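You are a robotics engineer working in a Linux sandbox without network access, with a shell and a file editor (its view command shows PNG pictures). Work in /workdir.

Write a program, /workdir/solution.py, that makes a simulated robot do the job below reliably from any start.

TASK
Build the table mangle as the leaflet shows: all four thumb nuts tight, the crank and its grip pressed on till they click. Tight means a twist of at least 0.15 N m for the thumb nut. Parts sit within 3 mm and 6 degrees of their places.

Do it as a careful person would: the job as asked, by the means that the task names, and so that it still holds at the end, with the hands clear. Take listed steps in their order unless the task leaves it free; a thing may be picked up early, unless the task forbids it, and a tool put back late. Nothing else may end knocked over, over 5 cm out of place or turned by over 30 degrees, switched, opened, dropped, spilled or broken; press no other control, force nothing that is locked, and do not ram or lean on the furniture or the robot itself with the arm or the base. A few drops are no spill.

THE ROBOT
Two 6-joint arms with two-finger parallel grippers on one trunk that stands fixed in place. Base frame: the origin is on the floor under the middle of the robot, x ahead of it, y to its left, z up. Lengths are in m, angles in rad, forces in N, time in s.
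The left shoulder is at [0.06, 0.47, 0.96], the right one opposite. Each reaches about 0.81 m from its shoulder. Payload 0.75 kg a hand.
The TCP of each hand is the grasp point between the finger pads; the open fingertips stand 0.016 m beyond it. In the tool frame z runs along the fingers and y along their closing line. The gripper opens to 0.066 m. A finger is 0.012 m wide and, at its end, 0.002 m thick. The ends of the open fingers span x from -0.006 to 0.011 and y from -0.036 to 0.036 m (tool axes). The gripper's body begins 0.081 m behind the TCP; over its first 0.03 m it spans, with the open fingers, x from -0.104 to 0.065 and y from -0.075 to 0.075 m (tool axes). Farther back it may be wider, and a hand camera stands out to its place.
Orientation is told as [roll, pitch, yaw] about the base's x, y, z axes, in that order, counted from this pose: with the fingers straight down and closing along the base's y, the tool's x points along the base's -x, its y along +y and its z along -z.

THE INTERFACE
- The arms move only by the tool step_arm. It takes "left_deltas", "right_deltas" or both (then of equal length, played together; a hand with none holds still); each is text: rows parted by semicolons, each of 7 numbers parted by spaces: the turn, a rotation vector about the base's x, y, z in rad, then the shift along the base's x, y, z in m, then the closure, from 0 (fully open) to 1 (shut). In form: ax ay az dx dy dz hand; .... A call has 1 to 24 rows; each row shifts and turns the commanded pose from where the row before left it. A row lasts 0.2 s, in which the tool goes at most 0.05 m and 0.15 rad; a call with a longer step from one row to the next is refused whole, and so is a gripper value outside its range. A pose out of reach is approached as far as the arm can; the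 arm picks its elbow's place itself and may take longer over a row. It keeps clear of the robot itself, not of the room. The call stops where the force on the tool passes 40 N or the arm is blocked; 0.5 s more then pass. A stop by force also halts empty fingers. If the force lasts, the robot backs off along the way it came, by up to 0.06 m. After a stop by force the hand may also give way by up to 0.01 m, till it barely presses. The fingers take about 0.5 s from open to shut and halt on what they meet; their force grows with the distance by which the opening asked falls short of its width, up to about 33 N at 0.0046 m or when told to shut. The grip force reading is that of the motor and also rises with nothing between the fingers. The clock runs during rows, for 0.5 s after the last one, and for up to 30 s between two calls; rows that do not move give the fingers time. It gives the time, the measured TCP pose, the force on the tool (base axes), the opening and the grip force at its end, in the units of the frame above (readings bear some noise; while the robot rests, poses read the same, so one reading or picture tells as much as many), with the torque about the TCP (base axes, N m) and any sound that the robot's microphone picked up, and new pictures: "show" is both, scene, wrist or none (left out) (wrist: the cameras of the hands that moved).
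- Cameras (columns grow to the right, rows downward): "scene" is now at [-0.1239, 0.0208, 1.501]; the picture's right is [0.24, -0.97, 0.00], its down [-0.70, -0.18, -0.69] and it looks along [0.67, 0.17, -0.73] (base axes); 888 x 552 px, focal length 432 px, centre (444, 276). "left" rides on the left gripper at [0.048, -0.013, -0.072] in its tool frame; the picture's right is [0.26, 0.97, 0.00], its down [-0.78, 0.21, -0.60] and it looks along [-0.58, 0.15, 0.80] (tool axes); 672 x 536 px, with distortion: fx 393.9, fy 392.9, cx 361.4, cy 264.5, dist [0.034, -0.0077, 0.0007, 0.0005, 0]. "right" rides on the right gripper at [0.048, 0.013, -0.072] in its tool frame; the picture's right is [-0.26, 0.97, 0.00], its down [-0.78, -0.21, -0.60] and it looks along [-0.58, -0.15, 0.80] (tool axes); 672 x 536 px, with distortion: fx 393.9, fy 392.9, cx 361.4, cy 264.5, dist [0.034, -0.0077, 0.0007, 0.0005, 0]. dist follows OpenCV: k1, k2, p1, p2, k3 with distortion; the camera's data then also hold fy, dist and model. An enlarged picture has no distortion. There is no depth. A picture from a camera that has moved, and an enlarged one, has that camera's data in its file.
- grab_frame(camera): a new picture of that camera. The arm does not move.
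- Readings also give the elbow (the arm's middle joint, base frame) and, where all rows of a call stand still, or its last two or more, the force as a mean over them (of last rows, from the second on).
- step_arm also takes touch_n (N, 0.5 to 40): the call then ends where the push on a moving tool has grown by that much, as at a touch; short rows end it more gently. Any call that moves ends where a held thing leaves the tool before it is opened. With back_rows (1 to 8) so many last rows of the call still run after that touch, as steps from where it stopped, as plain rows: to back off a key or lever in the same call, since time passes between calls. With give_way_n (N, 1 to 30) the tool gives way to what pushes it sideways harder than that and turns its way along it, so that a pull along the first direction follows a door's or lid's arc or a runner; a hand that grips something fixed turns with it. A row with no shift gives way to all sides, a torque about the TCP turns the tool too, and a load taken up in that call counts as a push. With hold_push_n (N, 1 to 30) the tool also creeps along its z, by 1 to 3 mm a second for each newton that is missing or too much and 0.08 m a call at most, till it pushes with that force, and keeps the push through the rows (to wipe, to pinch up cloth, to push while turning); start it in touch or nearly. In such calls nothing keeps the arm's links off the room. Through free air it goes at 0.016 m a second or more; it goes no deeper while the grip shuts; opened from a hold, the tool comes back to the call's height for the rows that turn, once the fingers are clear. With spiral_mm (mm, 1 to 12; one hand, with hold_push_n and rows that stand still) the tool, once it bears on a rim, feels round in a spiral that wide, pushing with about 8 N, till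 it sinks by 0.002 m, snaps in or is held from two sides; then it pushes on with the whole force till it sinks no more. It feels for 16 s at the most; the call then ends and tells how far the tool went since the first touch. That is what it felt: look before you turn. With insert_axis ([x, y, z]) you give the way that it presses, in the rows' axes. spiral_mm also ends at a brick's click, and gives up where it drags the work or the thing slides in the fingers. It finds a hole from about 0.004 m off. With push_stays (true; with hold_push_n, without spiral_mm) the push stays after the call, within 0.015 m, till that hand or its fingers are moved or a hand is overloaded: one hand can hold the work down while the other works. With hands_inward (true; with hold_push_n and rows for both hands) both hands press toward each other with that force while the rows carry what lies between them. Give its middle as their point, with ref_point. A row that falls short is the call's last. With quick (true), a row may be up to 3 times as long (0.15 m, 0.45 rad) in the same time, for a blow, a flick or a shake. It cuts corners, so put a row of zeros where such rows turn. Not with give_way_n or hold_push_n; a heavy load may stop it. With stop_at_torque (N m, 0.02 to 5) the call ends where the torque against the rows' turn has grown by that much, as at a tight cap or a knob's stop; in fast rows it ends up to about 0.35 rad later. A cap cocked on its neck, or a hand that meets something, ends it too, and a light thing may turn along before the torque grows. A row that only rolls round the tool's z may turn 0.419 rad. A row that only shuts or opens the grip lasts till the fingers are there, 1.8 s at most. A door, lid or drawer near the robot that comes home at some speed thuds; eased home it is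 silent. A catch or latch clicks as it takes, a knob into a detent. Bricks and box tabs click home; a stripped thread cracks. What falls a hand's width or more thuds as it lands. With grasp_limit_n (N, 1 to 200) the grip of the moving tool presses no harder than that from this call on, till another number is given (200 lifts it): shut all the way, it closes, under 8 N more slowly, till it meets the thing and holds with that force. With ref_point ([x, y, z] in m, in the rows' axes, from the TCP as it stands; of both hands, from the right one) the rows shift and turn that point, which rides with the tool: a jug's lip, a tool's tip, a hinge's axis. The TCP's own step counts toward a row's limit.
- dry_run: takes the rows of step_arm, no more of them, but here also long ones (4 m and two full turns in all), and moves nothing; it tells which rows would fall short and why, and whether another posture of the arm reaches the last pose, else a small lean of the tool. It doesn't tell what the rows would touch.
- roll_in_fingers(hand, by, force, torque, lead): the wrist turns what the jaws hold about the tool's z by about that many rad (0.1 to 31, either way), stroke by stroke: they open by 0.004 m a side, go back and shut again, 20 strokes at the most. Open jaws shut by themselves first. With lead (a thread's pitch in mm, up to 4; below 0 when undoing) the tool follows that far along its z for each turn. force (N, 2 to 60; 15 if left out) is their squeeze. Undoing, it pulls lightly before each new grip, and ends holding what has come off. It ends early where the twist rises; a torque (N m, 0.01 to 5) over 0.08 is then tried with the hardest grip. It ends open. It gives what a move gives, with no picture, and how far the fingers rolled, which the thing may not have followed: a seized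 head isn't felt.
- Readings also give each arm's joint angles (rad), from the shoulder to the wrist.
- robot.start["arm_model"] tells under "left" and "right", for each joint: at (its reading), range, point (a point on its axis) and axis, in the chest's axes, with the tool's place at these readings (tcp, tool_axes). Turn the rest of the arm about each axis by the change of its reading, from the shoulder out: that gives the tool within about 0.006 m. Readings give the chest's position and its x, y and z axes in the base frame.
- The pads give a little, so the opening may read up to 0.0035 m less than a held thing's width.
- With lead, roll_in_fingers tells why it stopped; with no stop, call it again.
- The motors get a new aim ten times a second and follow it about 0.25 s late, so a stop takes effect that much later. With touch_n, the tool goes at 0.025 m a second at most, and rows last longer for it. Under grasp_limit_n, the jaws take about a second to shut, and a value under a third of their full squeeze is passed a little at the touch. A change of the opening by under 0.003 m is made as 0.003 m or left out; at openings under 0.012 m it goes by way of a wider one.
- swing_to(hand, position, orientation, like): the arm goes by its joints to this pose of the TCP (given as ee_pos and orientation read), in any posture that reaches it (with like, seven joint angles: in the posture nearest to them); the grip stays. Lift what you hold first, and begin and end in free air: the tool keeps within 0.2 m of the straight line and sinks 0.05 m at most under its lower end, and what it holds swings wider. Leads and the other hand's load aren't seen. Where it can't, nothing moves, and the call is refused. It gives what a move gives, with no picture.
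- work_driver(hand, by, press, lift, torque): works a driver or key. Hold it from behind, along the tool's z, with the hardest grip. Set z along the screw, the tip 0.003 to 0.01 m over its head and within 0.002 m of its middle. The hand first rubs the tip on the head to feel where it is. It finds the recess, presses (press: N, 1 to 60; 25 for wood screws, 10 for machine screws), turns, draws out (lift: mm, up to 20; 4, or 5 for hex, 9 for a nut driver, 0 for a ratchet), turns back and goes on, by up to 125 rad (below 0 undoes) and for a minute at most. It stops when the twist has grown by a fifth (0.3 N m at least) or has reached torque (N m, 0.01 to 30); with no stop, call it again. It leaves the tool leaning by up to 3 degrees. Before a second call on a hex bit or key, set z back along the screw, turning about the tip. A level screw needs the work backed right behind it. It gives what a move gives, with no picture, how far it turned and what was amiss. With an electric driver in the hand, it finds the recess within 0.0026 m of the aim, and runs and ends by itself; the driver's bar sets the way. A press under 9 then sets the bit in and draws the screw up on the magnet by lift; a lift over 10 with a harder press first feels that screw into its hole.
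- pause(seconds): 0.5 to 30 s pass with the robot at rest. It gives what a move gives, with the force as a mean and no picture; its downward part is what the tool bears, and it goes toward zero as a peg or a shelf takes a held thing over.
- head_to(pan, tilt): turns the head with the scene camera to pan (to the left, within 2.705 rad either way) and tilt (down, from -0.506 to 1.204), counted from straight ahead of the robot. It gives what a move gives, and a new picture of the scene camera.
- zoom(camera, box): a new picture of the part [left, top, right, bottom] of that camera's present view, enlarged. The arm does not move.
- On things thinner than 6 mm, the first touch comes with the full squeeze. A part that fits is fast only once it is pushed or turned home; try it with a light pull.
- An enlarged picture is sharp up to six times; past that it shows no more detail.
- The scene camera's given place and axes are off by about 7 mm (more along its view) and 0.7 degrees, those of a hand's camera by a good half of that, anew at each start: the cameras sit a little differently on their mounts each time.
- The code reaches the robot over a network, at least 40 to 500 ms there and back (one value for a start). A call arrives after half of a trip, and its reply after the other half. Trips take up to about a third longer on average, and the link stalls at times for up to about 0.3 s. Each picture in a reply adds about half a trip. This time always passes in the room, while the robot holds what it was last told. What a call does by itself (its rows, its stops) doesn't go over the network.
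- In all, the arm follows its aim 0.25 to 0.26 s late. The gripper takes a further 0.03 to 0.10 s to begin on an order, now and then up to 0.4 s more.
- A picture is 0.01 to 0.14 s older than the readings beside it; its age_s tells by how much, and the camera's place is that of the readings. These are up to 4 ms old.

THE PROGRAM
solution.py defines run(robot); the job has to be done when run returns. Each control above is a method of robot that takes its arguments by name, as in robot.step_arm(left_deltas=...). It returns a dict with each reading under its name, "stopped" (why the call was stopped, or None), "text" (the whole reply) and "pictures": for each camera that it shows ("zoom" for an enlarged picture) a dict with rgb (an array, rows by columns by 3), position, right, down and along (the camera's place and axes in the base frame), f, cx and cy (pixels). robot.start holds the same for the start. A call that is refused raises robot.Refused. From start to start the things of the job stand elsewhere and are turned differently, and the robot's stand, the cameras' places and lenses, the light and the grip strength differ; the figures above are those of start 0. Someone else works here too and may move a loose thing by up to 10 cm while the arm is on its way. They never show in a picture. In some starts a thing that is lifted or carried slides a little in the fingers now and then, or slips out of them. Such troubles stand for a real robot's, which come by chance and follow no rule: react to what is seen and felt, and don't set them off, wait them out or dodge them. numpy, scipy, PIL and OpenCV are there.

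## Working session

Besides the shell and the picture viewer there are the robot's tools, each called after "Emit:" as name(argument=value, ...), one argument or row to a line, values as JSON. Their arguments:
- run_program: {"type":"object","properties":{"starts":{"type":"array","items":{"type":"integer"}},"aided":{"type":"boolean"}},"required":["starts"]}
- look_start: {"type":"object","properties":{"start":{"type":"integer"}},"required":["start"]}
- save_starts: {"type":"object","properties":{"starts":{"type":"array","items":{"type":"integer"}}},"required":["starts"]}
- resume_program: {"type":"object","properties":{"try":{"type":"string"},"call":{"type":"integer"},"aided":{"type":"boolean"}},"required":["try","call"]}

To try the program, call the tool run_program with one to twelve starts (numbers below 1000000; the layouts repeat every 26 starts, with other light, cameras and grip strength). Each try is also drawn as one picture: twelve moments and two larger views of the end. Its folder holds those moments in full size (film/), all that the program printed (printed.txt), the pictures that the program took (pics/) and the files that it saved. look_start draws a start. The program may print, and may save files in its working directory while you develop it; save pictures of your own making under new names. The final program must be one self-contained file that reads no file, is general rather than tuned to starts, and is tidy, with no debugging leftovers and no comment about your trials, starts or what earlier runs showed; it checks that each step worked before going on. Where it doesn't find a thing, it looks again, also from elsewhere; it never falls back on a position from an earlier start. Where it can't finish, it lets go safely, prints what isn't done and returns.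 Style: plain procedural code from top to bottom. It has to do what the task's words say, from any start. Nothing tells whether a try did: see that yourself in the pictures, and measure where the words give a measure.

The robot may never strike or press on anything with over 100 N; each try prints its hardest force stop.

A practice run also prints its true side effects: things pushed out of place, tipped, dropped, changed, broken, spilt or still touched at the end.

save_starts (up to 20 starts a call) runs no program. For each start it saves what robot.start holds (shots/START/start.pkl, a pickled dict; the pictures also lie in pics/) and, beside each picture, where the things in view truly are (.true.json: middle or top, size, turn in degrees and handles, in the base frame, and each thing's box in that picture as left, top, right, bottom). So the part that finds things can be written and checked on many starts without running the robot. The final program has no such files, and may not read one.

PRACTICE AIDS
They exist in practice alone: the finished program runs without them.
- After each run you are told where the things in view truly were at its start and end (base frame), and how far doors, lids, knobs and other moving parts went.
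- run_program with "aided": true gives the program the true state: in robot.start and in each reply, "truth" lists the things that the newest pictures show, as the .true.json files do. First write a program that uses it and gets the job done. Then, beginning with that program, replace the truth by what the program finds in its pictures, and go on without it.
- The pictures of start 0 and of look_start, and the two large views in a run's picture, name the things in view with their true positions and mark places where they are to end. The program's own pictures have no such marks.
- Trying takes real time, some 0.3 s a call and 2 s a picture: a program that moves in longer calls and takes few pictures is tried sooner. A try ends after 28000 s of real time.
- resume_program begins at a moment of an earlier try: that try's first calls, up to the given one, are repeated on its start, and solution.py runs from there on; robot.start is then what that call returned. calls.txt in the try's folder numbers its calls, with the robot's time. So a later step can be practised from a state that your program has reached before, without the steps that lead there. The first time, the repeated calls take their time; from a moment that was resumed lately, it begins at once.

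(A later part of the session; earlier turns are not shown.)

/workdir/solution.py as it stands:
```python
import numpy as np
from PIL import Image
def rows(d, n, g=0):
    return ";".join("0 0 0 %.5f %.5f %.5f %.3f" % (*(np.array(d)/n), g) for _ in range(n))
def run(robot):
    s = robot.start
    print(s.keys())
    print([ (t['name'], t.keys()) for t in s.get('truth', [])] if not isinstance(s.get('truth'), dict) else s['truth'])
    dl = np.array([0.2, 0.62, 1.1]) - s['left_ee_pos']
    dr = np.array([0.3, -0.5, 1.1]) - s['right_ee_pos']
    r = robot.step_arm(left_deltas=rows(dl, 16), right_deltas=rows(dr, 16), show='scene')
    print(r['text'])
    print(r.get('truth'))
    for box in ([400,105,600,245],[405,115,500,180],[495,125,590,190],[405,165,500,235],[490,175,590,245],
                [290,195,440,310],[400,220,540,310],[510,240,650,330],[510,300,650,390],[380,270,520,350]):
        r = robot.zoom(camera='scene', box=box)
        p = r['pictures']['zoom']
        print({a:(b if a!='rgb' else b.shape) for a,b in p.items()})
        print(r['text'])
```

View /workdir/runs/004_start0/film.png

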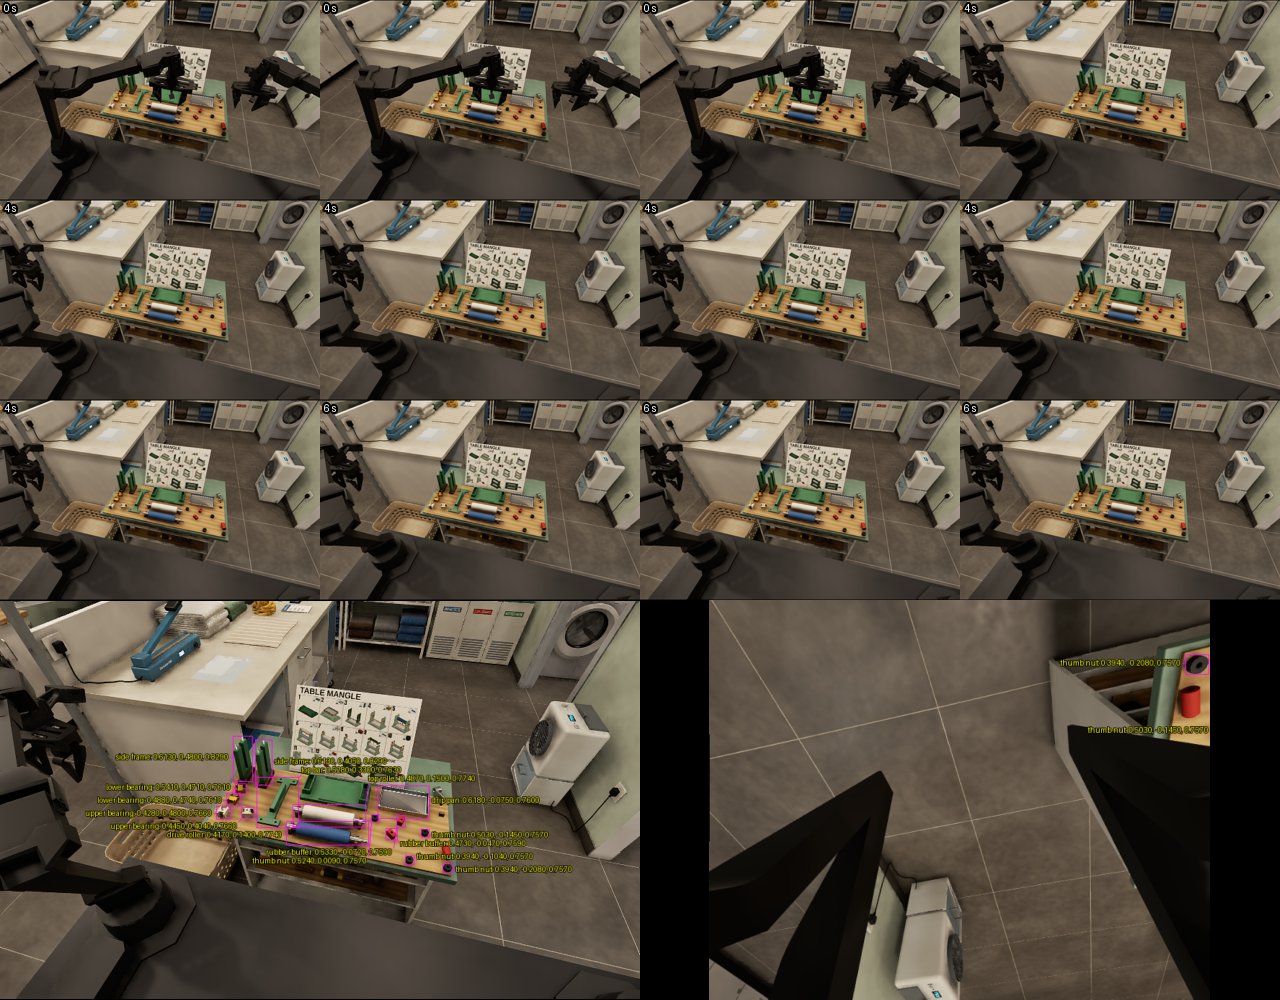

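View /workdir/runs/004_start0/pics/002_zoom.png

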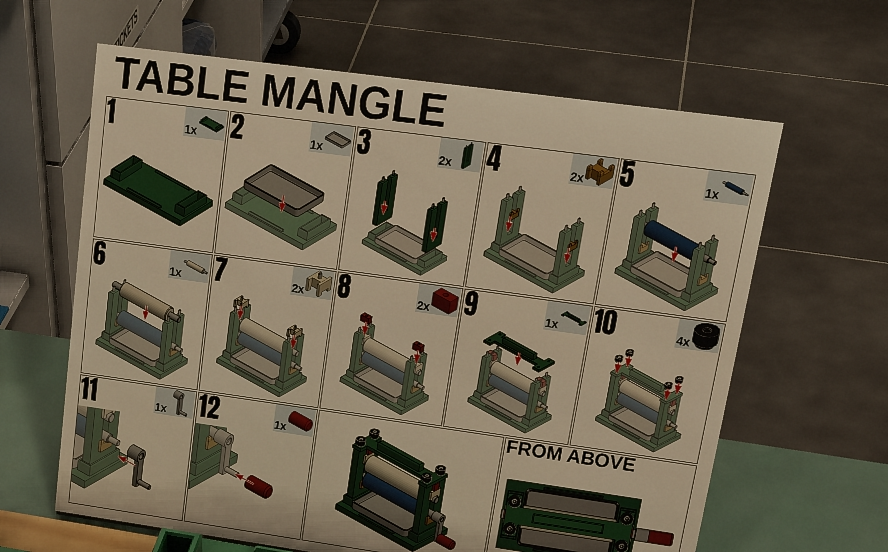

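View /workdir/runs/004_start0/pics/003_zoom.png

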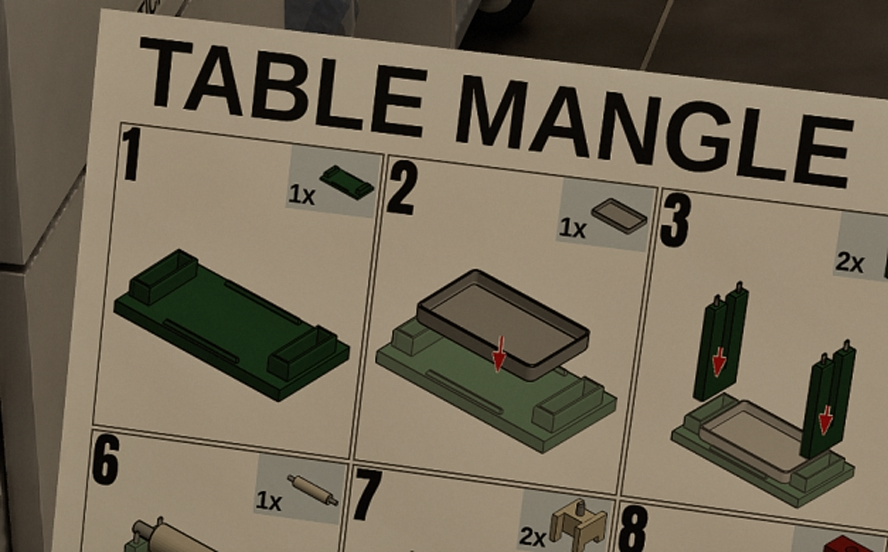

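View /workdir/runs/004_start0/pics/004_zoom.png

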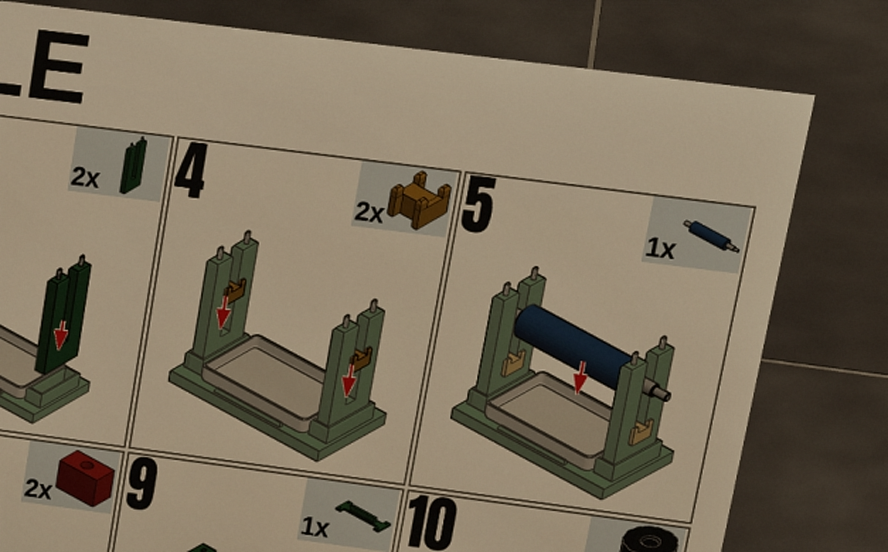

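View /workdir/runs/004_start0/pics/005_zoom.png

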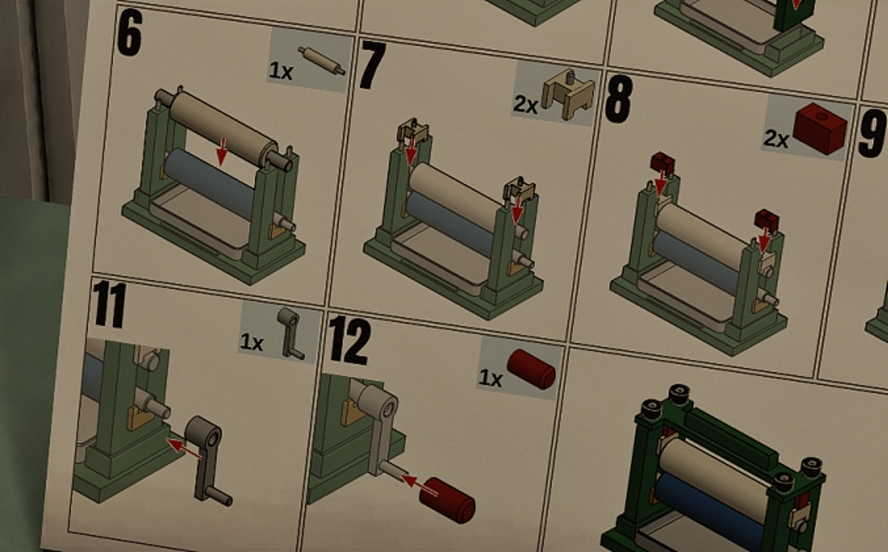

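View /workdir/runs/004_start0/pics/007_zoom.png

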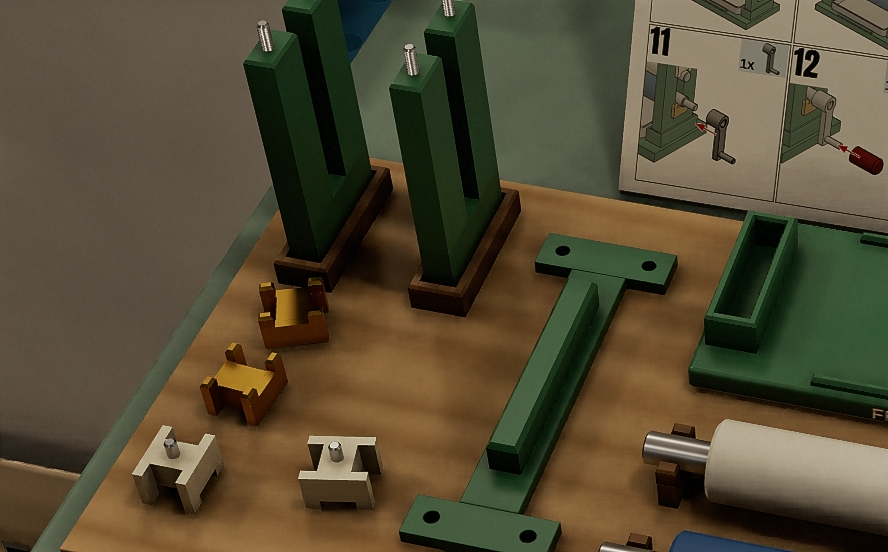

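View /workdir/runs/004_start0/pics/008_zoom.png

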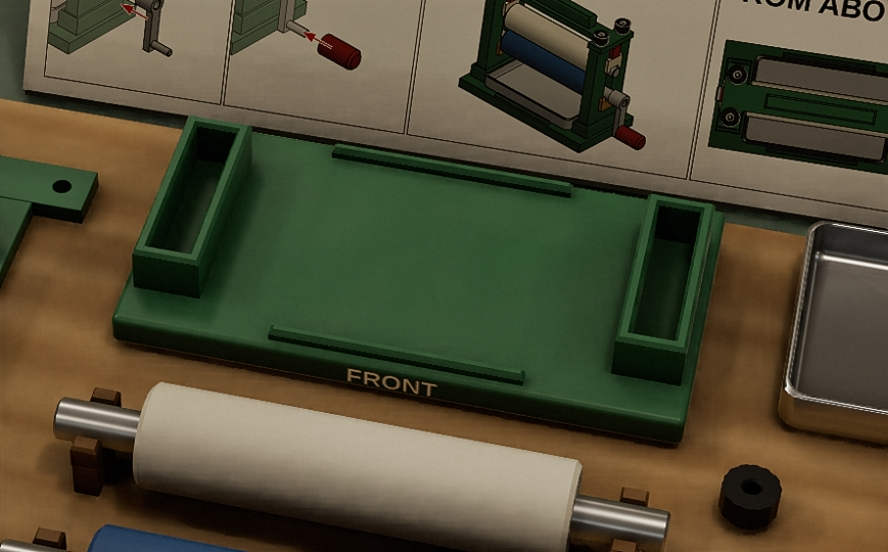

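View /workdir/runs/004_start0/pics/009_zoom.png

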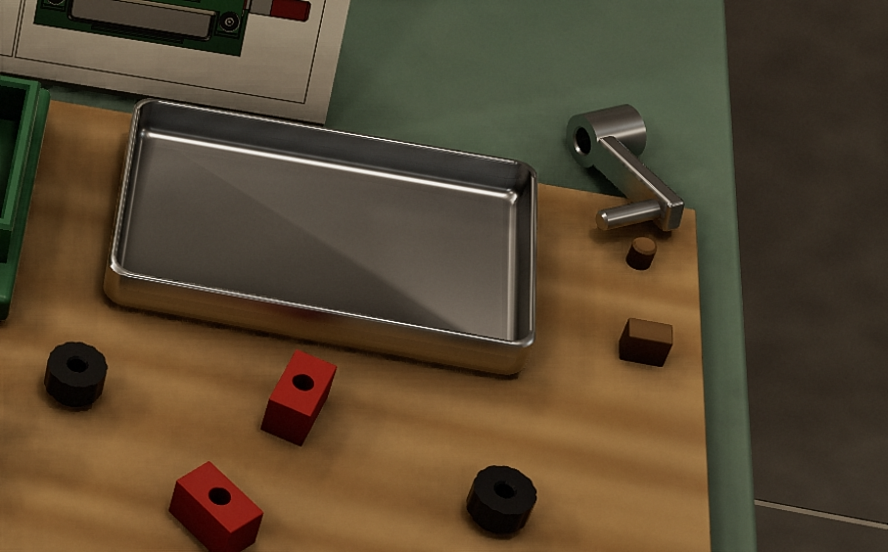

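View /workdir/runs/004_start0/pics/010_zoom.png

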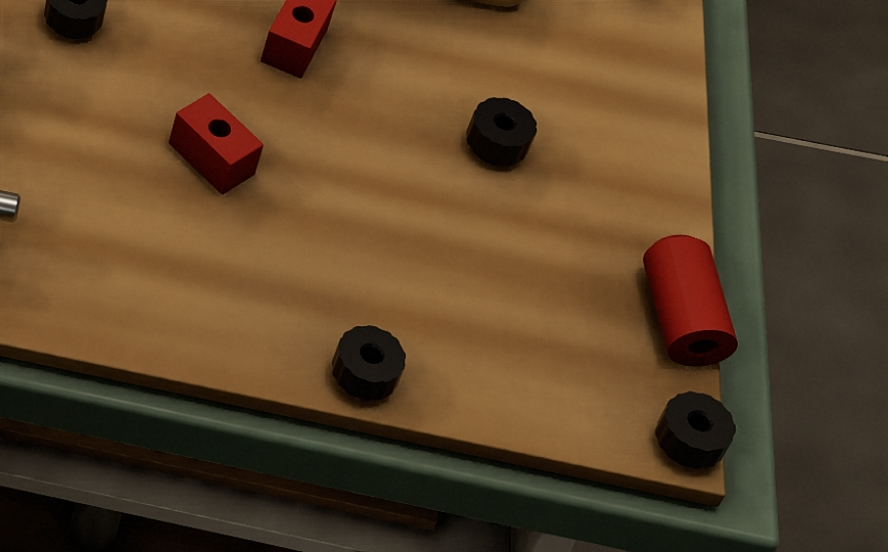

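View /workdir/runs/004_start0/pics/011_zoom.png

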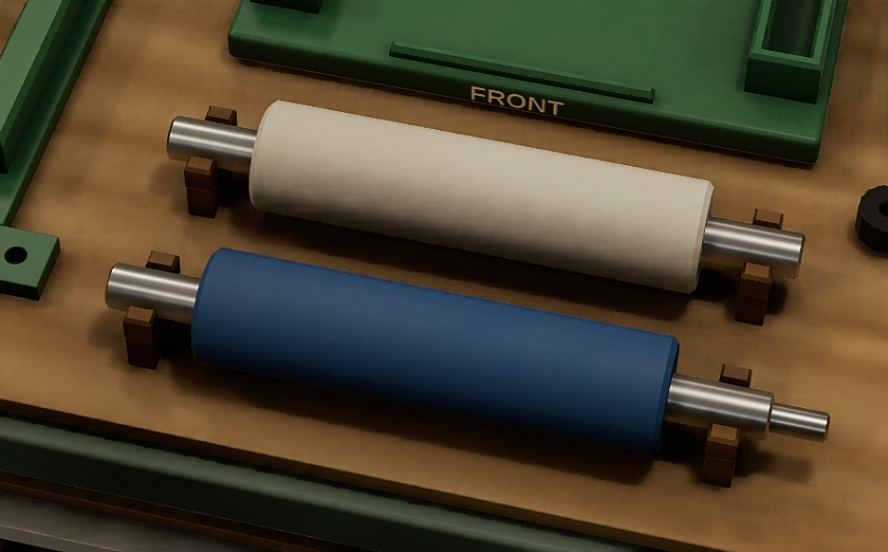

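```bash
cd /workdir; cat > lay.py <<'EOF'
import json,pickle,numpy as np
from PIL import Image
ims=[]
for s in range(26):
    t=json.load(open(f'shots/{s}/pics/000_scene.true.json'))['things']
    d=pickle.load(open(f'shots/{s}/start.pkl','rb'))
    print(s, d['left_ee_pos'], d['right_ee_pos'], d['chest position'], d['head pan, tilt'], d['pictures']['scene']['f'], d['pictures']['left']['f'], len(t))
    print('   ', ' | '.join(f"{x['name'][:5]} {x['centre'][0]:.3f},{x['centre'][1]:.3f},{x['centre'][2]:.3f} y{x['yaw']:.0f} t{x['tilt']}" for x in t if x['name'] in('drip pan','side frame','drive roller','top roller','top bar')))
    ims.append(Image.fromarray(d['pictures']['scene']['rgb']))
for k in range(3):
    W=Image.new('RGB',(3*592,3*368))
    for i,im in enumerate(ims[9*k:9*k+9]):
        W.paste(im.resize((592,368)),((i%3)*592,(i//3)*368))
    W.save(f'pics/all{k}.png')
EOF
python3 lay.py
```

```text
0 [0.2748, 0.0918, 1.0732] [0.3624, -0.2089, 1.0285] [-0.0001, 0.0, 0.9599] [0.244, 0.813] 431.5 393.9 16
    drip  0.618,-0.075,0.760 y-90 t0 | side  0.613,0.405,0.829 y-90 t0 | side  0.613,0.480,0.829 y-90 t0 | drive 0.417,0.140,0.774 y0 t90 | top r 0.487,0.150,0.774 y0 t90 | top b 0.528,0.330,0.763 y0 t0
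1 [0.2801, 0.0744, 1.0622] [0.4308, -0.3399, 1.0166] [-0.0002, -0.0, 0.9604] [0.124, 0.908] 380.6 393.9 16
    drip  0.468,-0.075,0.760 y-90 t0 | side  0.463,0.405,0.829 y-90 t0 | side  0.463,0.480,0.829 y-90 t0 | drive 0.267,0.140,0.774 y0 t90 | top r 0.337,0.150,0.774 y0 t90 | top b 0.378,0.330,0.763 y0 t0
2 [0.3417, 0.0921, 0.9946] [0.3042, -0.182, 1.085] [-0.0, -0.0002, 0.96] [0.222, 0.934] 437.4 393.9 16
    drip  0.468,-0.025,0.760 y-90 t0 | side  0.463,0.455,0.829 y-90 t0 | side  0.463,0.530,0.829 y-90 t0 | drive 0.267,0.190,0.774 y0 t90 | top r 0.337,0.200,0.774 y0 t90 | top b 0.378,0.380,0.763 y0 t0
3 [0.3712, 0.1933, 1.0342] [0.3774, -0.1798, 0.9977] [-0.0001, -0.0001, 0.96] [0.452, 0.867] 459.3 393.9 16
    drip  0.468,0.025,0.760 y-90 t0 | side  0.463,0.505,0.829 y-90 t0 | side  0.463,0.580,0.829 y-90 t0 | drive 0.267,0.240,0.774 y0 t90 | top r 0.337,0.250,0.774 y0 t90 | top b 0.378,0.430,0.763 y0 t0
4 [0.347, 0.0702, 1.0264] [0.3333, -0.2534, 1.0727] [-0.0001, 0.0, 0.9603] [0.386, 0.785] 348.5 393.9 16
    drip  0.518,-0.075,0.760 y-90 t0 | side  0.513,0.405,0.829 y-90 t0 | side  0.513,0.480,0.829 y-90 t0 | drive 0.317,0.140,0.774 y0 t90 | top r 0.387,0.150,0.774 y0 t90 | top b 0.428,0.330,0.763 y0 t0
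5 [0.3201, 0.1506, 1.047] [0.3235, -0.1436, 1.0131] [0.0001, -0.0001, 0.96] [0.407, 0.859] 449.6 393.9 16
    drip  0.518,-0.025,0.760 y-90 t0 | side  0.513,0.455,0.829 y-90 t0 | side  0.513,0.530,0.829 y-90 t0 | drive 0.317,0.191,0.774 y0 t90 | top r 0.387,0.200,0.774 y0 t90 | top b 0.428,0.380,0.763 y0 t0
6 [0.3017, 0.1864, 1.0945] [0.2816, -0.0696, 1.0668] [-0.0002, 0.0001, 0.9601] [0.166, 0.805] 415.8 393.9 16
    drip  0.518,0.075,0.760 y-90 t0 | side  0.513,0.555,0.829 y-90 t0 | side  0.513,0.630,0.829 y-90 t0 | drive 0.317,0.291,0.774 y0 t90 | top r 0.387,0.300,0.774 y0 t90 | top b 0.428,0.480,0.763 y0 t0
7 [0.2765, 0.0876, 1.0836] [0.3033, -0.1832, 1.0886] [0.0, 0.0001, 0.9599] [0.38, 0.883] 341.6 393.9 16
    drip  0.518,-0.025,0.760 y-90 t0 | side  0.513,0.455,0.829 y-90 t0 | side  0.513,0.530,0.829 y-90 t0 | drive 0.317,0.190,0.774 y0 t90 | top r 0.387,0.200,0.774 y0 t90 | top b 0.428,0.380,0.763 y0 t0
8 [0.3232, 0.1457, 1.0534] [0.2789, -0.0777, 1.0775] [-0.0001, 0.0002, 0.9599] [0.175, 0.988] 443.2 393.9 16
    drip  0.518,0.025,0.760 y-90 t0 | side  0.513,0.505,0.829 y-90 t0 | side  0.513,0.580,0.829 y-90 t0 | drive 0.317,0.240,0.774 y0 t90 | top r 0.387,0.250,0.774 y0 t90 | top b 0.428,0.430,0.763 y0 t0
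9 [0.3486, 0.0641, 1.0071] [0.4625, -0.3798, 1.0048] [-0.0001, 0.0001, 0.9598] [0.314, 0.948] 365.7 393.9 16
    drip  0.468,-0.075,0.760 y-90 t0 | side  0.463,0.405,0.829 y-90 t0 | side  0.463,0.480,0.829 y-90 t0 | drive 0.267,0.141,0.774 y0 t90 | top r 0.337,0.150,0.774 y0 t90 | top b 0.378,0.330,0.763 y0 t0
10 [0.353, 0.0186, 0.9648] [0.4571, -0.3827, 1.0222] [-0.0001, -0.0001, 0.9602] [0.269, 0.876] 404.0 393.9 16
    drip  0.468,-0.125,0.760 y-90 t0 | side  0.463,0.355,0.829 y-90 t0 | side  0.463,0.430,0.829 y-90 t0 | drive 0.267,0.091,0.774 y0 t90 | top r 0.337,0.100,0.774 y0 t90 | top b 0.378,0.280,0.763 y0 t0
11 [0.3148, 0.1635, 1.0383] [0.3272, -0.1351, 1.0207] [-0.0, 0.0, 0.9602] [0.222, 0.949] 404.2 393.9 16
    drip  0.468,-0.025,0.760 y-90 t0 | side  0.463,0.455,0.829 y-90 t0 | side  0.463,0.530,0.829 y-90 t0 | drive 0.267,0.190,0.774 y0 t90 | top r 0.337,0.200,0.774 y0 t90 | top b 0.378,0.380,0.763 y0 t0
12 [0.3462, 0.0744, 1.0339] [0.3655, -0.2035, 1.0391] [-0.0, -0.0001, 0.96] [0.077, 0.836] 433.6 393.9 16
    drip  0.568,-0.075,0.760 y-90 t0 | side  0.563,0.405,0.829 y-90 t0 | side  0.563,0.480,0.829 y-90 t0 | drive 0.367,0.140,0.774 y0 t90 | top r 0.437,0.150,0.774 y0 t90 | top b 0.478,0.330,0.763 y0 t0
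13 [0.3451, 0.0777, 1.0158] [0.3064, -0.177, 1.0639] [0.0, 0.0001, 0.9603] [0.22, 0.801] 353.9 393.9 16
    drip  0.518,-0.025,0.760 y-90 t0 | side  0.513,0.455,0.829 y-90 t0 | side  0.513,0.530,0.829 y-90 t0 | drive 0.317,0.190,0.774 y0 t90 | top r 0.387,0.200,0.774 y0 t90 | top b 0.428,0.380,0.763 y0 t0
14 [0.3802, 0.1737, 0.9881] [0.3311, -0.1244, 1.0081] [-0.0, -0.0001, 0.9602] [0.408, 0.984] 349.5 393.9 16
    drip  0.518,-0.025,0.760 y-90 t0 | side  0.513,0.455,0.829 y-90 t0 | side  0.513,0.530,0.829 y-90 t0 | drive 0.317,0.191,0.774 y0 t90 | top r 0.387,0.200,0.774 y0 t90 | top b 0.428,0.380,0.763 y0 t0
15 [0.3108, 0.1704, 1.058] [0.2806, -0.0724, 1.0892] [0.0001, -0.0, 0.9598] [0.489, 1.023] 387.3 393.9 16
    drip  0.433,0.076,0.760 y-88 t0 | side  0.463,0.555,0.829 y-90 t0 | side  0.463,0.630,0.829 y-90 t0 | drive 0.267,0.290,0.774 y0 t90 | top r 0.337,0.300,0.774 y0 t90 | top b 0.378,0.480,0.763 y0 t0
16 [0.3478, 0.0655, 0.9655] [0.418, -0.3556, 1.0218] [-0.0, 0.0001, 0.9601] [0.276, 0.698] 354.1 393.9 16
    drip  0.491,-0.068,0.760 y-91 t0 | side  0.513,0.405,0.829 y-90 t0 | side  0.513,0.480,0.829 y-90 t0 | drive 0.317,0.141,0.774 y0 t90 | top r 0.387,0.150,0.774 y0 t90 | top b 0.428,0.330,0.763 y0 t0
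17 [0.3484, 0.0622, 0.9903] [0.4214, -0.303, 0.9977] [0.0001, 0.0, 0.9601] [0.325, 0.874] 444.3 393.9 16
    drip  0.468,-0.075,0.760 y-90 t0 | side  0.463,0.405,0.829 y-90 t0 | side  0.463,0.480,0.829 y-90 t0 | drive 0.267,0.140,0.774 y0 t90 | top r 0.337,0.150,0.774 y0 t90 | top b 0.378,0.330,0.763 y0 t0
18 [0.3464, 0.0729, 1.0215] [0.3647, -0.2048, 1.0334] [0.0001, -0.0001, 0.9599] [0.264, 0.991] 352.8 393.9 16
    drip  0.517,-0.179,0.760 y1 t0 | side  0.463,0.355,0.829 y-90 t0 | side  0.463,0.430,0.829 y-90 t0 | drive 0.267,0.091,0.774 y0 t90 | top r 0.337,0.100,0.774 y0 t90 | top b 0.378,0.280,0.763 y0 t0
19 [0.3148, 0.1616, 1.0537] [0.3332, -0.1178, 1.0066] [-0.0001, 0.0, 0.9603] [0.143, 0.944] 366.1 393.9 16
    drip  0.518,0.025,0.760 y-90 t0 | side  0.513,0.505,0.829 y-90 t0 | side  0.513,0.580,0.829 y-90 t0 | drive 0.317,0.241,0.774 y0 t90 | top r 0.387,0.250,0.774 y0 t90 | top b 0.428,0.430,0.763 y0 t0
20 [0.2876, 0.0385, 1.0455] [0.3655, -0.2706, 1.033] [-0.0001, 0.0001, 0.96] [0.319, 1.045] 430.3 393.9 16
    drip  0.468,-0.125,0.760 y-90 t0 | side  0.463,0.355,0.829 y-90 t0 | side  0.463,0.430,0.829 y-90 t0 | drive 0.267,0.091,0.774 y0 t90 | top r 0.337,0.100,0.774 y0 t90 | top b 0.378,0.280,0.763 y0 t0
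21 [0.3129, 0.1666, 1.047] [0.3283, -0.1319, 1.0019] [-0.0002, 0.0002, 0.9599] [0.084, 0.897] 330.3 393.9 16
    drip  0.468,0.025,0.760 y-90 t0 | side  0.463,0.505,0.829 y-90 t0 | side  0.463,0.580,0.829 y-90 t0 | drive 0.267,0.240,0.774 y0 t90 | top r 0.337,0.250,0.774 y0 t90 | top b 0.378,0.430,0.763 y0 t0
22 [0.3583, 0.2165, 1.0248] [0.277, -0.0863, 1.0593] [-0.0001, 0.0001, 0.9601] [0.447, 0.777] 455.4 393.9 16
    drip  0.568,0.025,0.760 y-90 t0 | side  0.563,0.505,0.829 y-90 t0 | side  0.563,0.580,0.829 y-90 t0 | drive 0.367,0.240,0.774 y0 t90 | top r 0.437,0.250,0.774 y0 t90 | top b 0.478,0.430,0.763 y0 t0
23 [0.3534, 0.0185, 1.0049] [0.3271, -0.2614, 1.0947] [-0.0002, -0.0001, 0.96] [0.15, 0.709] 347.5 393.9 16
    drip  0.518,-0.125,0.760 y-90 t0 | side  0.513,0.355,0.829 y-90 t0 | side  0.513,0.430,0.829 y-90 t0 | drive 0.317,0.090,0.774 y0 t90 | top r 0.387,0.100,0.774 y0 t90 | top b 0.428,0.280,0.763 y0 t0
24 [0.3461, 0.0774, 1.0229] [0.3663, -0.2618, 1.0661] [0.0001, 0.0002, 0.96] [-0.049, 0.979] 360.1 393.9 16
    drip  0.618,-0.125,0.760 y-90 t0 | side  0.613,0.355,0.829 y-90 t0 | side  0.613,0.430,0.829 y-90 t0 | drive 0.417,0.091,0.774 y0 t90 | top r 0.487,0.100,0.774 y0 t90 | top b 0.528,0.280,0.763 y0 t0
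25 [0.2694, 0.1072, 1.0636] [0.2806, -0.073, 1.0818] [-0.0, 0.0001, 0.9599] [0.545, 0.84] 357.8 393.9 16
    drip  0.518,0.025,0.760 y-90 t0 | side  0.513,0.505,0.829 y-90 t0 | side  0.513,0.580,0.829 y-90 t0 | drive 0.317,0.241,0.774 y0 t90 | top r 0.387,0.250,0.774 y0 t90 | top b 0.428,0.430,0.763 y0 t0
```

View /workdir/pics/all0.png

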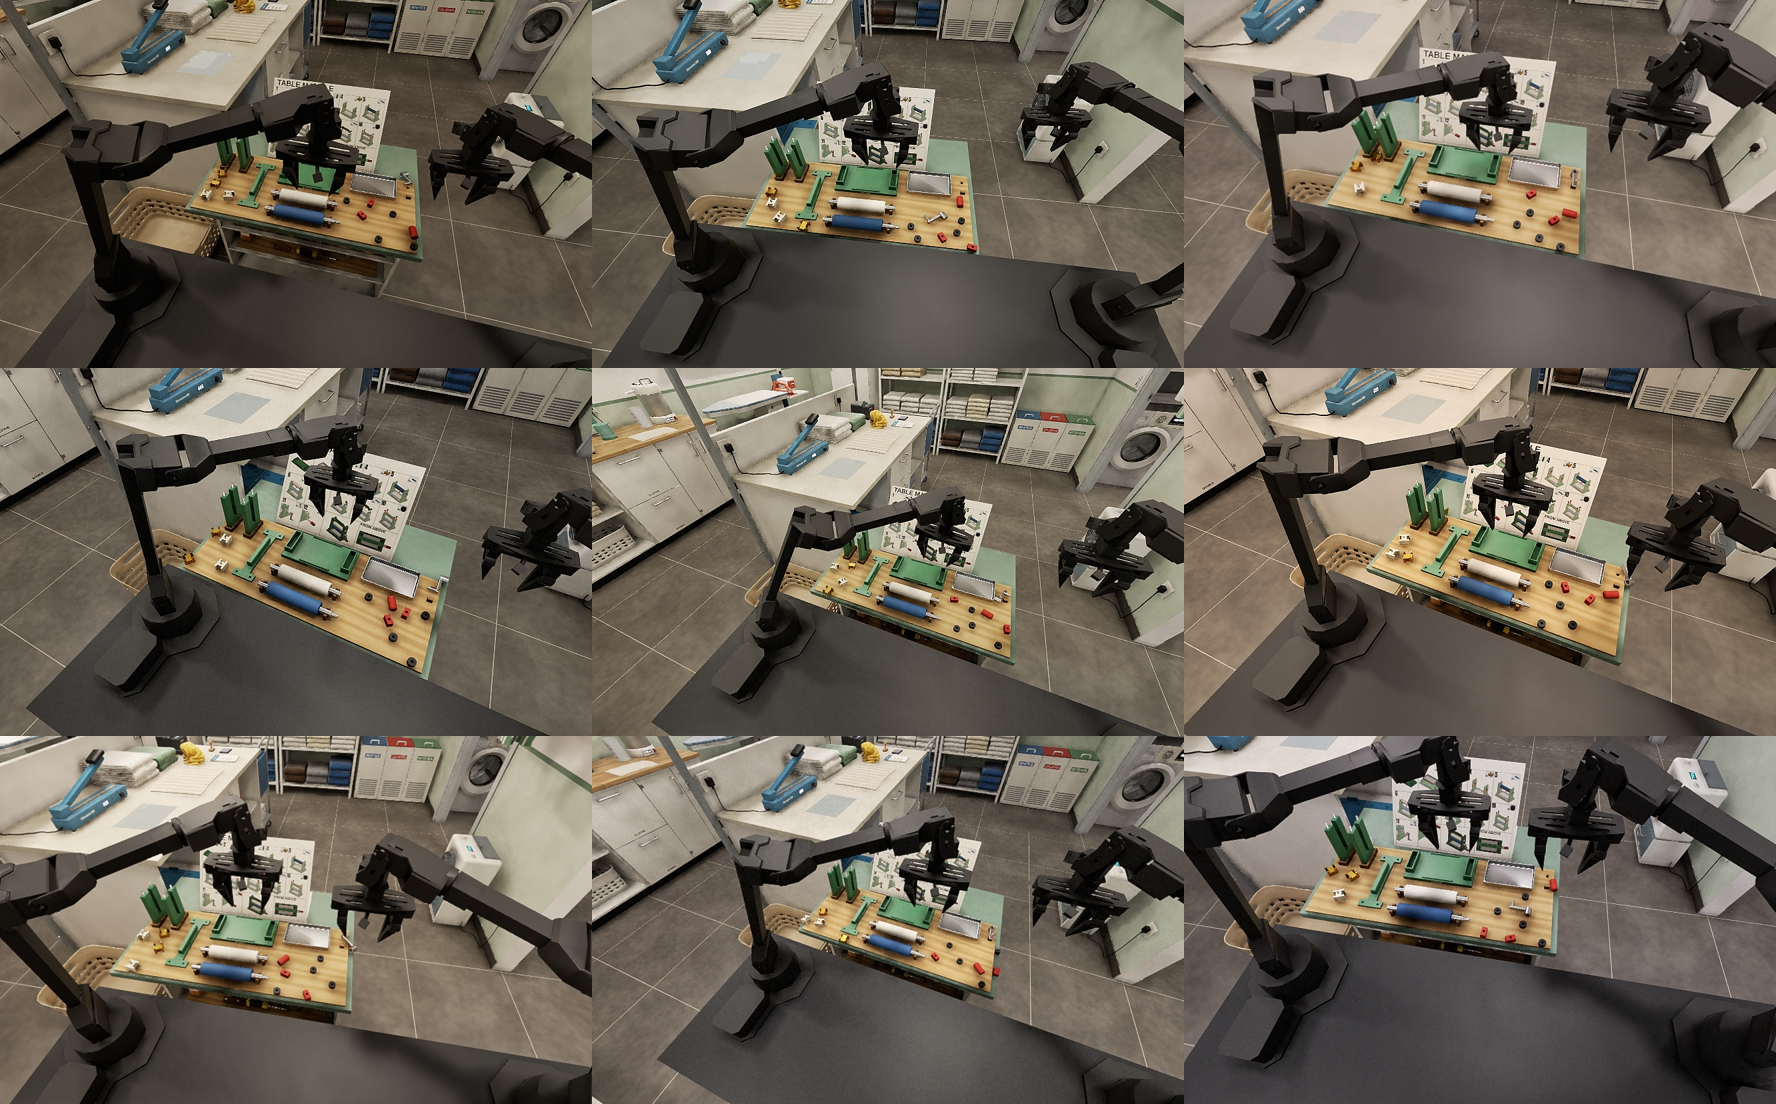

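```bash
cd /workdir; cat > lay2.py <<'EOF'
import json,pickle,numpy as np
for s in range(26):
    t=json.load(open(f'shots/{s}/pics/000_scene.true.json'))['things']
    f=[x for x in t if x['name']=='top roller'][0]['centre']
    o=np.array([f[0]+0.126,f[1],0.75])
    print(s,o[:2].round(3), ' '.join(f"{x['name'][:2]}{x['name'].split()[1][0]}({1000*(x['centre'][0]-o[0]):.0f},{1000*(x['centre'][1]-o[1]):.0f},{1000*(x['centre'][2]-o[2]):.0f}" + (f",T{x['tilt']})" if x['tilt'] else ')') for x in t if x['name'] not in('side frame','drive roller','top roller','top bar')))
EOF
python3 lay2.py
mkdir -p src; cat > src/explib.py <<'EOF'
import numpy as np, pickle, time, os
from scipy.spatial.transform import Rotation as Rot
R0 = np.diag([-1., 1., -1.])
LOG = []
def rd(r, h):
    return np.array(r[h+'_ee_pos']), Rot.from_euler('xyz', r[h+'_orientation']).as_matrix() @ R0
class Arm:
    def __init__(s, robot, h):
        s.robot, s.h = robot, h
        s.p, s.R = rd(robot.start, h); s.g = 0.
    def go(s, p=None, R=None, g=None, n=None, still=0, tag='', **kw):
        p = s.p if p is None else np.array(p, float); R = s.R if R is None else R
        if g is not None: s.g = g
        w = Rot.from_matrix(R @ s.R.T).as_rotvec(); d = p - s.p
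        N = n or max(1, int(np.ceil(max(np.linalg.norm(d)/0.03, np.linalg.norm(w)/0.12))))
        rows = ["%.6f %.6f %.6f %.6f %.6f %.6f %.4f" % (*(w/N), *(d/N), s.g)]*N + ["0 0 0 0 0 0 %.4f" % s.g]*still
        while rows:
            k = dict(kw)
            if len(rows) > 24: k.pop('show', None)
            t = time.time()
            r = s.robot.step_arm(**{s.h+'_deltas': ";".join(rows[:24])}, **k); rows = rows[24:]
            if r['stopped']: print(tag, 'STOPPED', r['stopped']); break
        s.p, s.R = p, R
        log(r, tag, hand=s.h, cmd_p=p, cmd_R=R, g=s.g, real=time.time()-t)
        return r
def log(r, tag, **kw):
    e = {k: v for k, v in r.items() if k != 'pictures'}
    e['pics'] = {c: {a: b for a, b in p.items() if a != 'rgb'} for c, p in r.get('pictures', {}).items()}
    e.update(tag=tag, **kw); LOG.append(e)
def save():
    pickle.dump(LOG, open('log.pkl', 'wb'))
def ori(yaw=0, tilt=0, az=0):
    """fingers lean by tilt toward azimuth az; yaw about vertical (degrees)"""
    a = np.radians(az)
    return Rot.from_rotvec(np.radians(tilt)*np.array([np.sin(a), -np.cos(a), 0])).as_matrix() @ Rot.from_euler('z', yaw, degrees=True).as_matrix() @ R0
EOF
cat src/explib.py > solution.py; cat >> solution.py <<'EOF'
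def run(robot):
    print(os.getcwd(), os.listdir('.'), os.cpu_count())
    L, Rr = Arm(robot,'left'), Arm(robot,'right')
    log(robot.start,'start')
    r = L.go([0.40,0.2,0.95], ori(), tag='go'); print(r['text'])
    for i in range(3): L.go(still=3, tag='still')
    for ax in range(3):
        for sg,n in ((1,12),(-1,24),(1,12)):
            for i in range(n):
                L.go(L.p+np.eye(3)[ax]*sg*0.0015, tag='t%d'%ax)
    for ax in range(3):
        for sg,n in ((1,8),(-1,16),(1,8)):
            for i in range(n):
                L.go(None, Rot.from_rotvec(np.eye(3)[ax]*sg*0.01).as_matrix()@L.R, tag='r%d'%ax)
    rng=np.random.default_rng(0)
    for i in range(40):
        L.go(np.array([0.38,0.25,1.0])+rng.uniform(-1,1,3)*[0.08,0.15,0.04], ori(rng.uniform(-60,60),rng.uniform(0,30),rng.uniform(-60,20)), tag='rand')
    save()
EOF
```

```text
0 [0.613 0.15 ] drp(5,-225,10) lob(-72,321,11) upb(-168,254,16) rub(-140,-197,9) lob(-125,324,11) upb(-185,330,16) rub(-80,-222,9) thn(-219,-358,7) thn(-89,-141,7) thn(-110,-295,7) thn(-219,-254,7)
1 [0.463 0.15 ] drp(5,-225,10) lob(-221,173,11) upb(-203,259,16) rub(-207,-270,9) lob(-105,330,11) upb(-151,307,16) rub(-231,-361,9) thn(-180,-170,7) thn(-221,-194,7) thn(-185,-317,7) thn(-139,-334,7)
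Traceback (most recent call last):
  File "/workdir/lay2.py", line 6, in <module>
    print(s,o[:2].round(3), ' '.join(f"{x['name'][:2]}{x['name'].split()[1][0]}({1000*(x['centre'][0]-o[0]):.0f},{1000*(x['centre'][1]-o[1]):.0f},{1000*(x['centre'][2]-o[2]):.0f}" + (f",T{x['tilt']})" if x['tilt'] else ')') for x in t if x['name'] not in('side frame','drive roller','top roller','top bar')))
                            ~~~~~~~~^^^^^^^^^^^^^^^^^^^^^^^^^^^^^^^^^^^^^^^^^^^^^^^^^^^^^^^^^^^^^^^^^^^^^^^^^^^^^^^^^^^^^^^^^^^^^^^^^^^^^^^^^^^^^^^^^^^^^^^^^^^^^^^^^^^^^^^^^^^^^^^^^^^^^^^^^^^^^^^^^^^^^^^^^^^^^^^^^^^^^^^^^^^^^^^^^^^^^^^^^^^^^^^^^^^^^^^^^^^^^^^^^^^^^^^^^^^^^^^^^^^^^^^^^^^^^^^^^^^^^^^^^^^^^^^
  File "/workdir/lay2.py", line 6, in <genexpr>
    print(s,o[:2].round(3), ' '.join(f"{x['name'][:2]}{x['name'].split()[1][0]}({1000*(x['centre'][0]-o[0]):.0f},{1000*(x['centre'][1]-o[1]):.0f},{1000*(x['centre'][2]-o[2]):.0f}" + (f",T{x['tilt']})" if x['tilt'] else ')') for x in t if x['name'] not in('side frame','drive roller','top roller','top bar')))
                                                       ~~~~~~~~~~~~~~~~~^^^
IndexError: list index out of range
```

Emit:
run_program(
  starts=[1],
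)

```text
start 1: the program ran to its end; ended at 339 s after 284 calls; force stops 0; side effects: none; picture: runs/005_start1/film.png
truly, at the start (base frame, m): drip pan middle [0.468, -0.075, 0.76], turned -90.0 degrees; side frame middle [0.463, 0.405, 0.829], turned -90.0 degrees; lower bearing middle [0.242, 0.323, 0.761], turned -5.0 degrees; upper bearing middle [0.26, 0.409, 0.766], turned -110.0 degrees; rubber buffer middle [0.256, -0.12, 0.759], turned 33.0 degrees; side frame middle [0.463, 0.48, 0.829], turned -90.0 degrees; lower bearing middle [0.358, 0.48, 0.761], turned -90.0 degrees; upper bearing middle [0.312, 0.457, 0.766], turned 91.0 degrees; rubber buffer middle [0.232, -0.211, 0.759], turned 78.0 degrees; drive roller middle [0.267, 0.14, 0.774], turned 0.0 degrees; top roller middle [0.337, 0.15, 0.774], turned 0.0 degrees; top bar middle [0.378, 0.33, 0.763], turned 0.0 degrees; thumb nut middle [0.283, -0.02, 0.757], turned -90.0 degrees; thumb nut middle [0.242, -0.044, 0.757], turned -9.0 degrees; thumb nut middle [0.278, -0.167, 0.757], turned 64.0 degrees; thumb nut middle [0.324, -0.184, 0.757], turned 119.0 degrees
truly, at the end (base frame, m): drip pan middle [0.468, -0.075, 0.76], turned -90.0 degrees; side frame middle [0.463, 0.405, 0.829], turned -90.0 degrees; lower bearing middle [0.242, 0.323, 0.761], turned -5.0 degrees; upper bearing middle [0.26, 0.409, 0.766], turned -110.0 degrees; rubber buffer middle [0.256, -0.12, 0.759], turned 33.0 degrees; side frame middle [0.463, 0.48, 0.829], turned -90.0 degrees; lower bearing middle [0.358, 0.48, 0.761], turned -90.0 degrees; upper bearing middle [0.312, 0.457, 0.766], turned 91.0 degrees; rubber buffer middle [0.232, -0.211, 0.759], turned 78.0 degrees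; drive roller middle [0.267, 0.14, 0.774], turned 0.0 degrees; top roller middle [0.337, 0.15, 0.774], turned 0.0 degrees; top bar middle [0.378, 0.33, 0.763], turned 0.0 degrees; thumb nut middle [0.283, -0.02, 0.757], turned -90.0 degrees; thumb nut middle [0.242, -0.044, 0.757], turned -9.0 degrees; thumb nut middle [0.278, -0.167, 0.757], turned 64.0 degrees; thumb nut middle [0.324, -0.184, 0.757], turned 119.0 degrees
/workdir/runs/005_start1 ['.link', 'solution.py', 'printed.txt', 'pics'] 2
time: 2.1
left_ee_pos: [0.3986, 0.1988, 0.9574]
left_orientation: [-0.009, -0.002, 0.002]
left_contact_force: [4.6, -4.5, 6.2]
left_wrist_torque: [0.32, 0.26, 0.0]
left_grip_width: 0.066
left_gripper_force: 0.1
left_joint angles: [0.672, 0.286, 0.0, 1.534, 0.007, 1.316, 0.672]
left_elbow: [0.1709, 0.3822, 1.2309]
right_ee_pos: [0.431, -0.3402, 1.0167]
right_orientation: [-0.005, 0.007, 0.002]
right_contact_force: [-2.9, -1.7, -1.4]
right_wrist_torque: [0.13, -0.17, 0.0]
right_grip_width: 0.066
right_gripper_force: 0.0
right_joint angles: [0.339, 0.126, 0.0, 1.559, -0.002, 1.466, 0.337]
right_elbow: [0.151, -0.438, 1.2501]
left joints allow a turn about the tool's z of: [3.665, -2.269]
chest position: [-0.0002, -0.0, 0.9604]
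chest axes: [[1.0, 0.0, 0.0], [0.0, 1.0, 0.0], [0.0, 0.0, 1.0]]
head pan, tilt: [0.124, 0.908]
```

```bash
ls /workdir/runs/*
```

```text
/workdir/runs/002_start1:
pics

/workdir/runs/004_start0:
calls.txt
film
film.png
pics
printed.txt
solution.py

/workdir/runs/005_start1:
calls.txt
film
film.png
log.pkl
pics
printed.txt
solution.py
```

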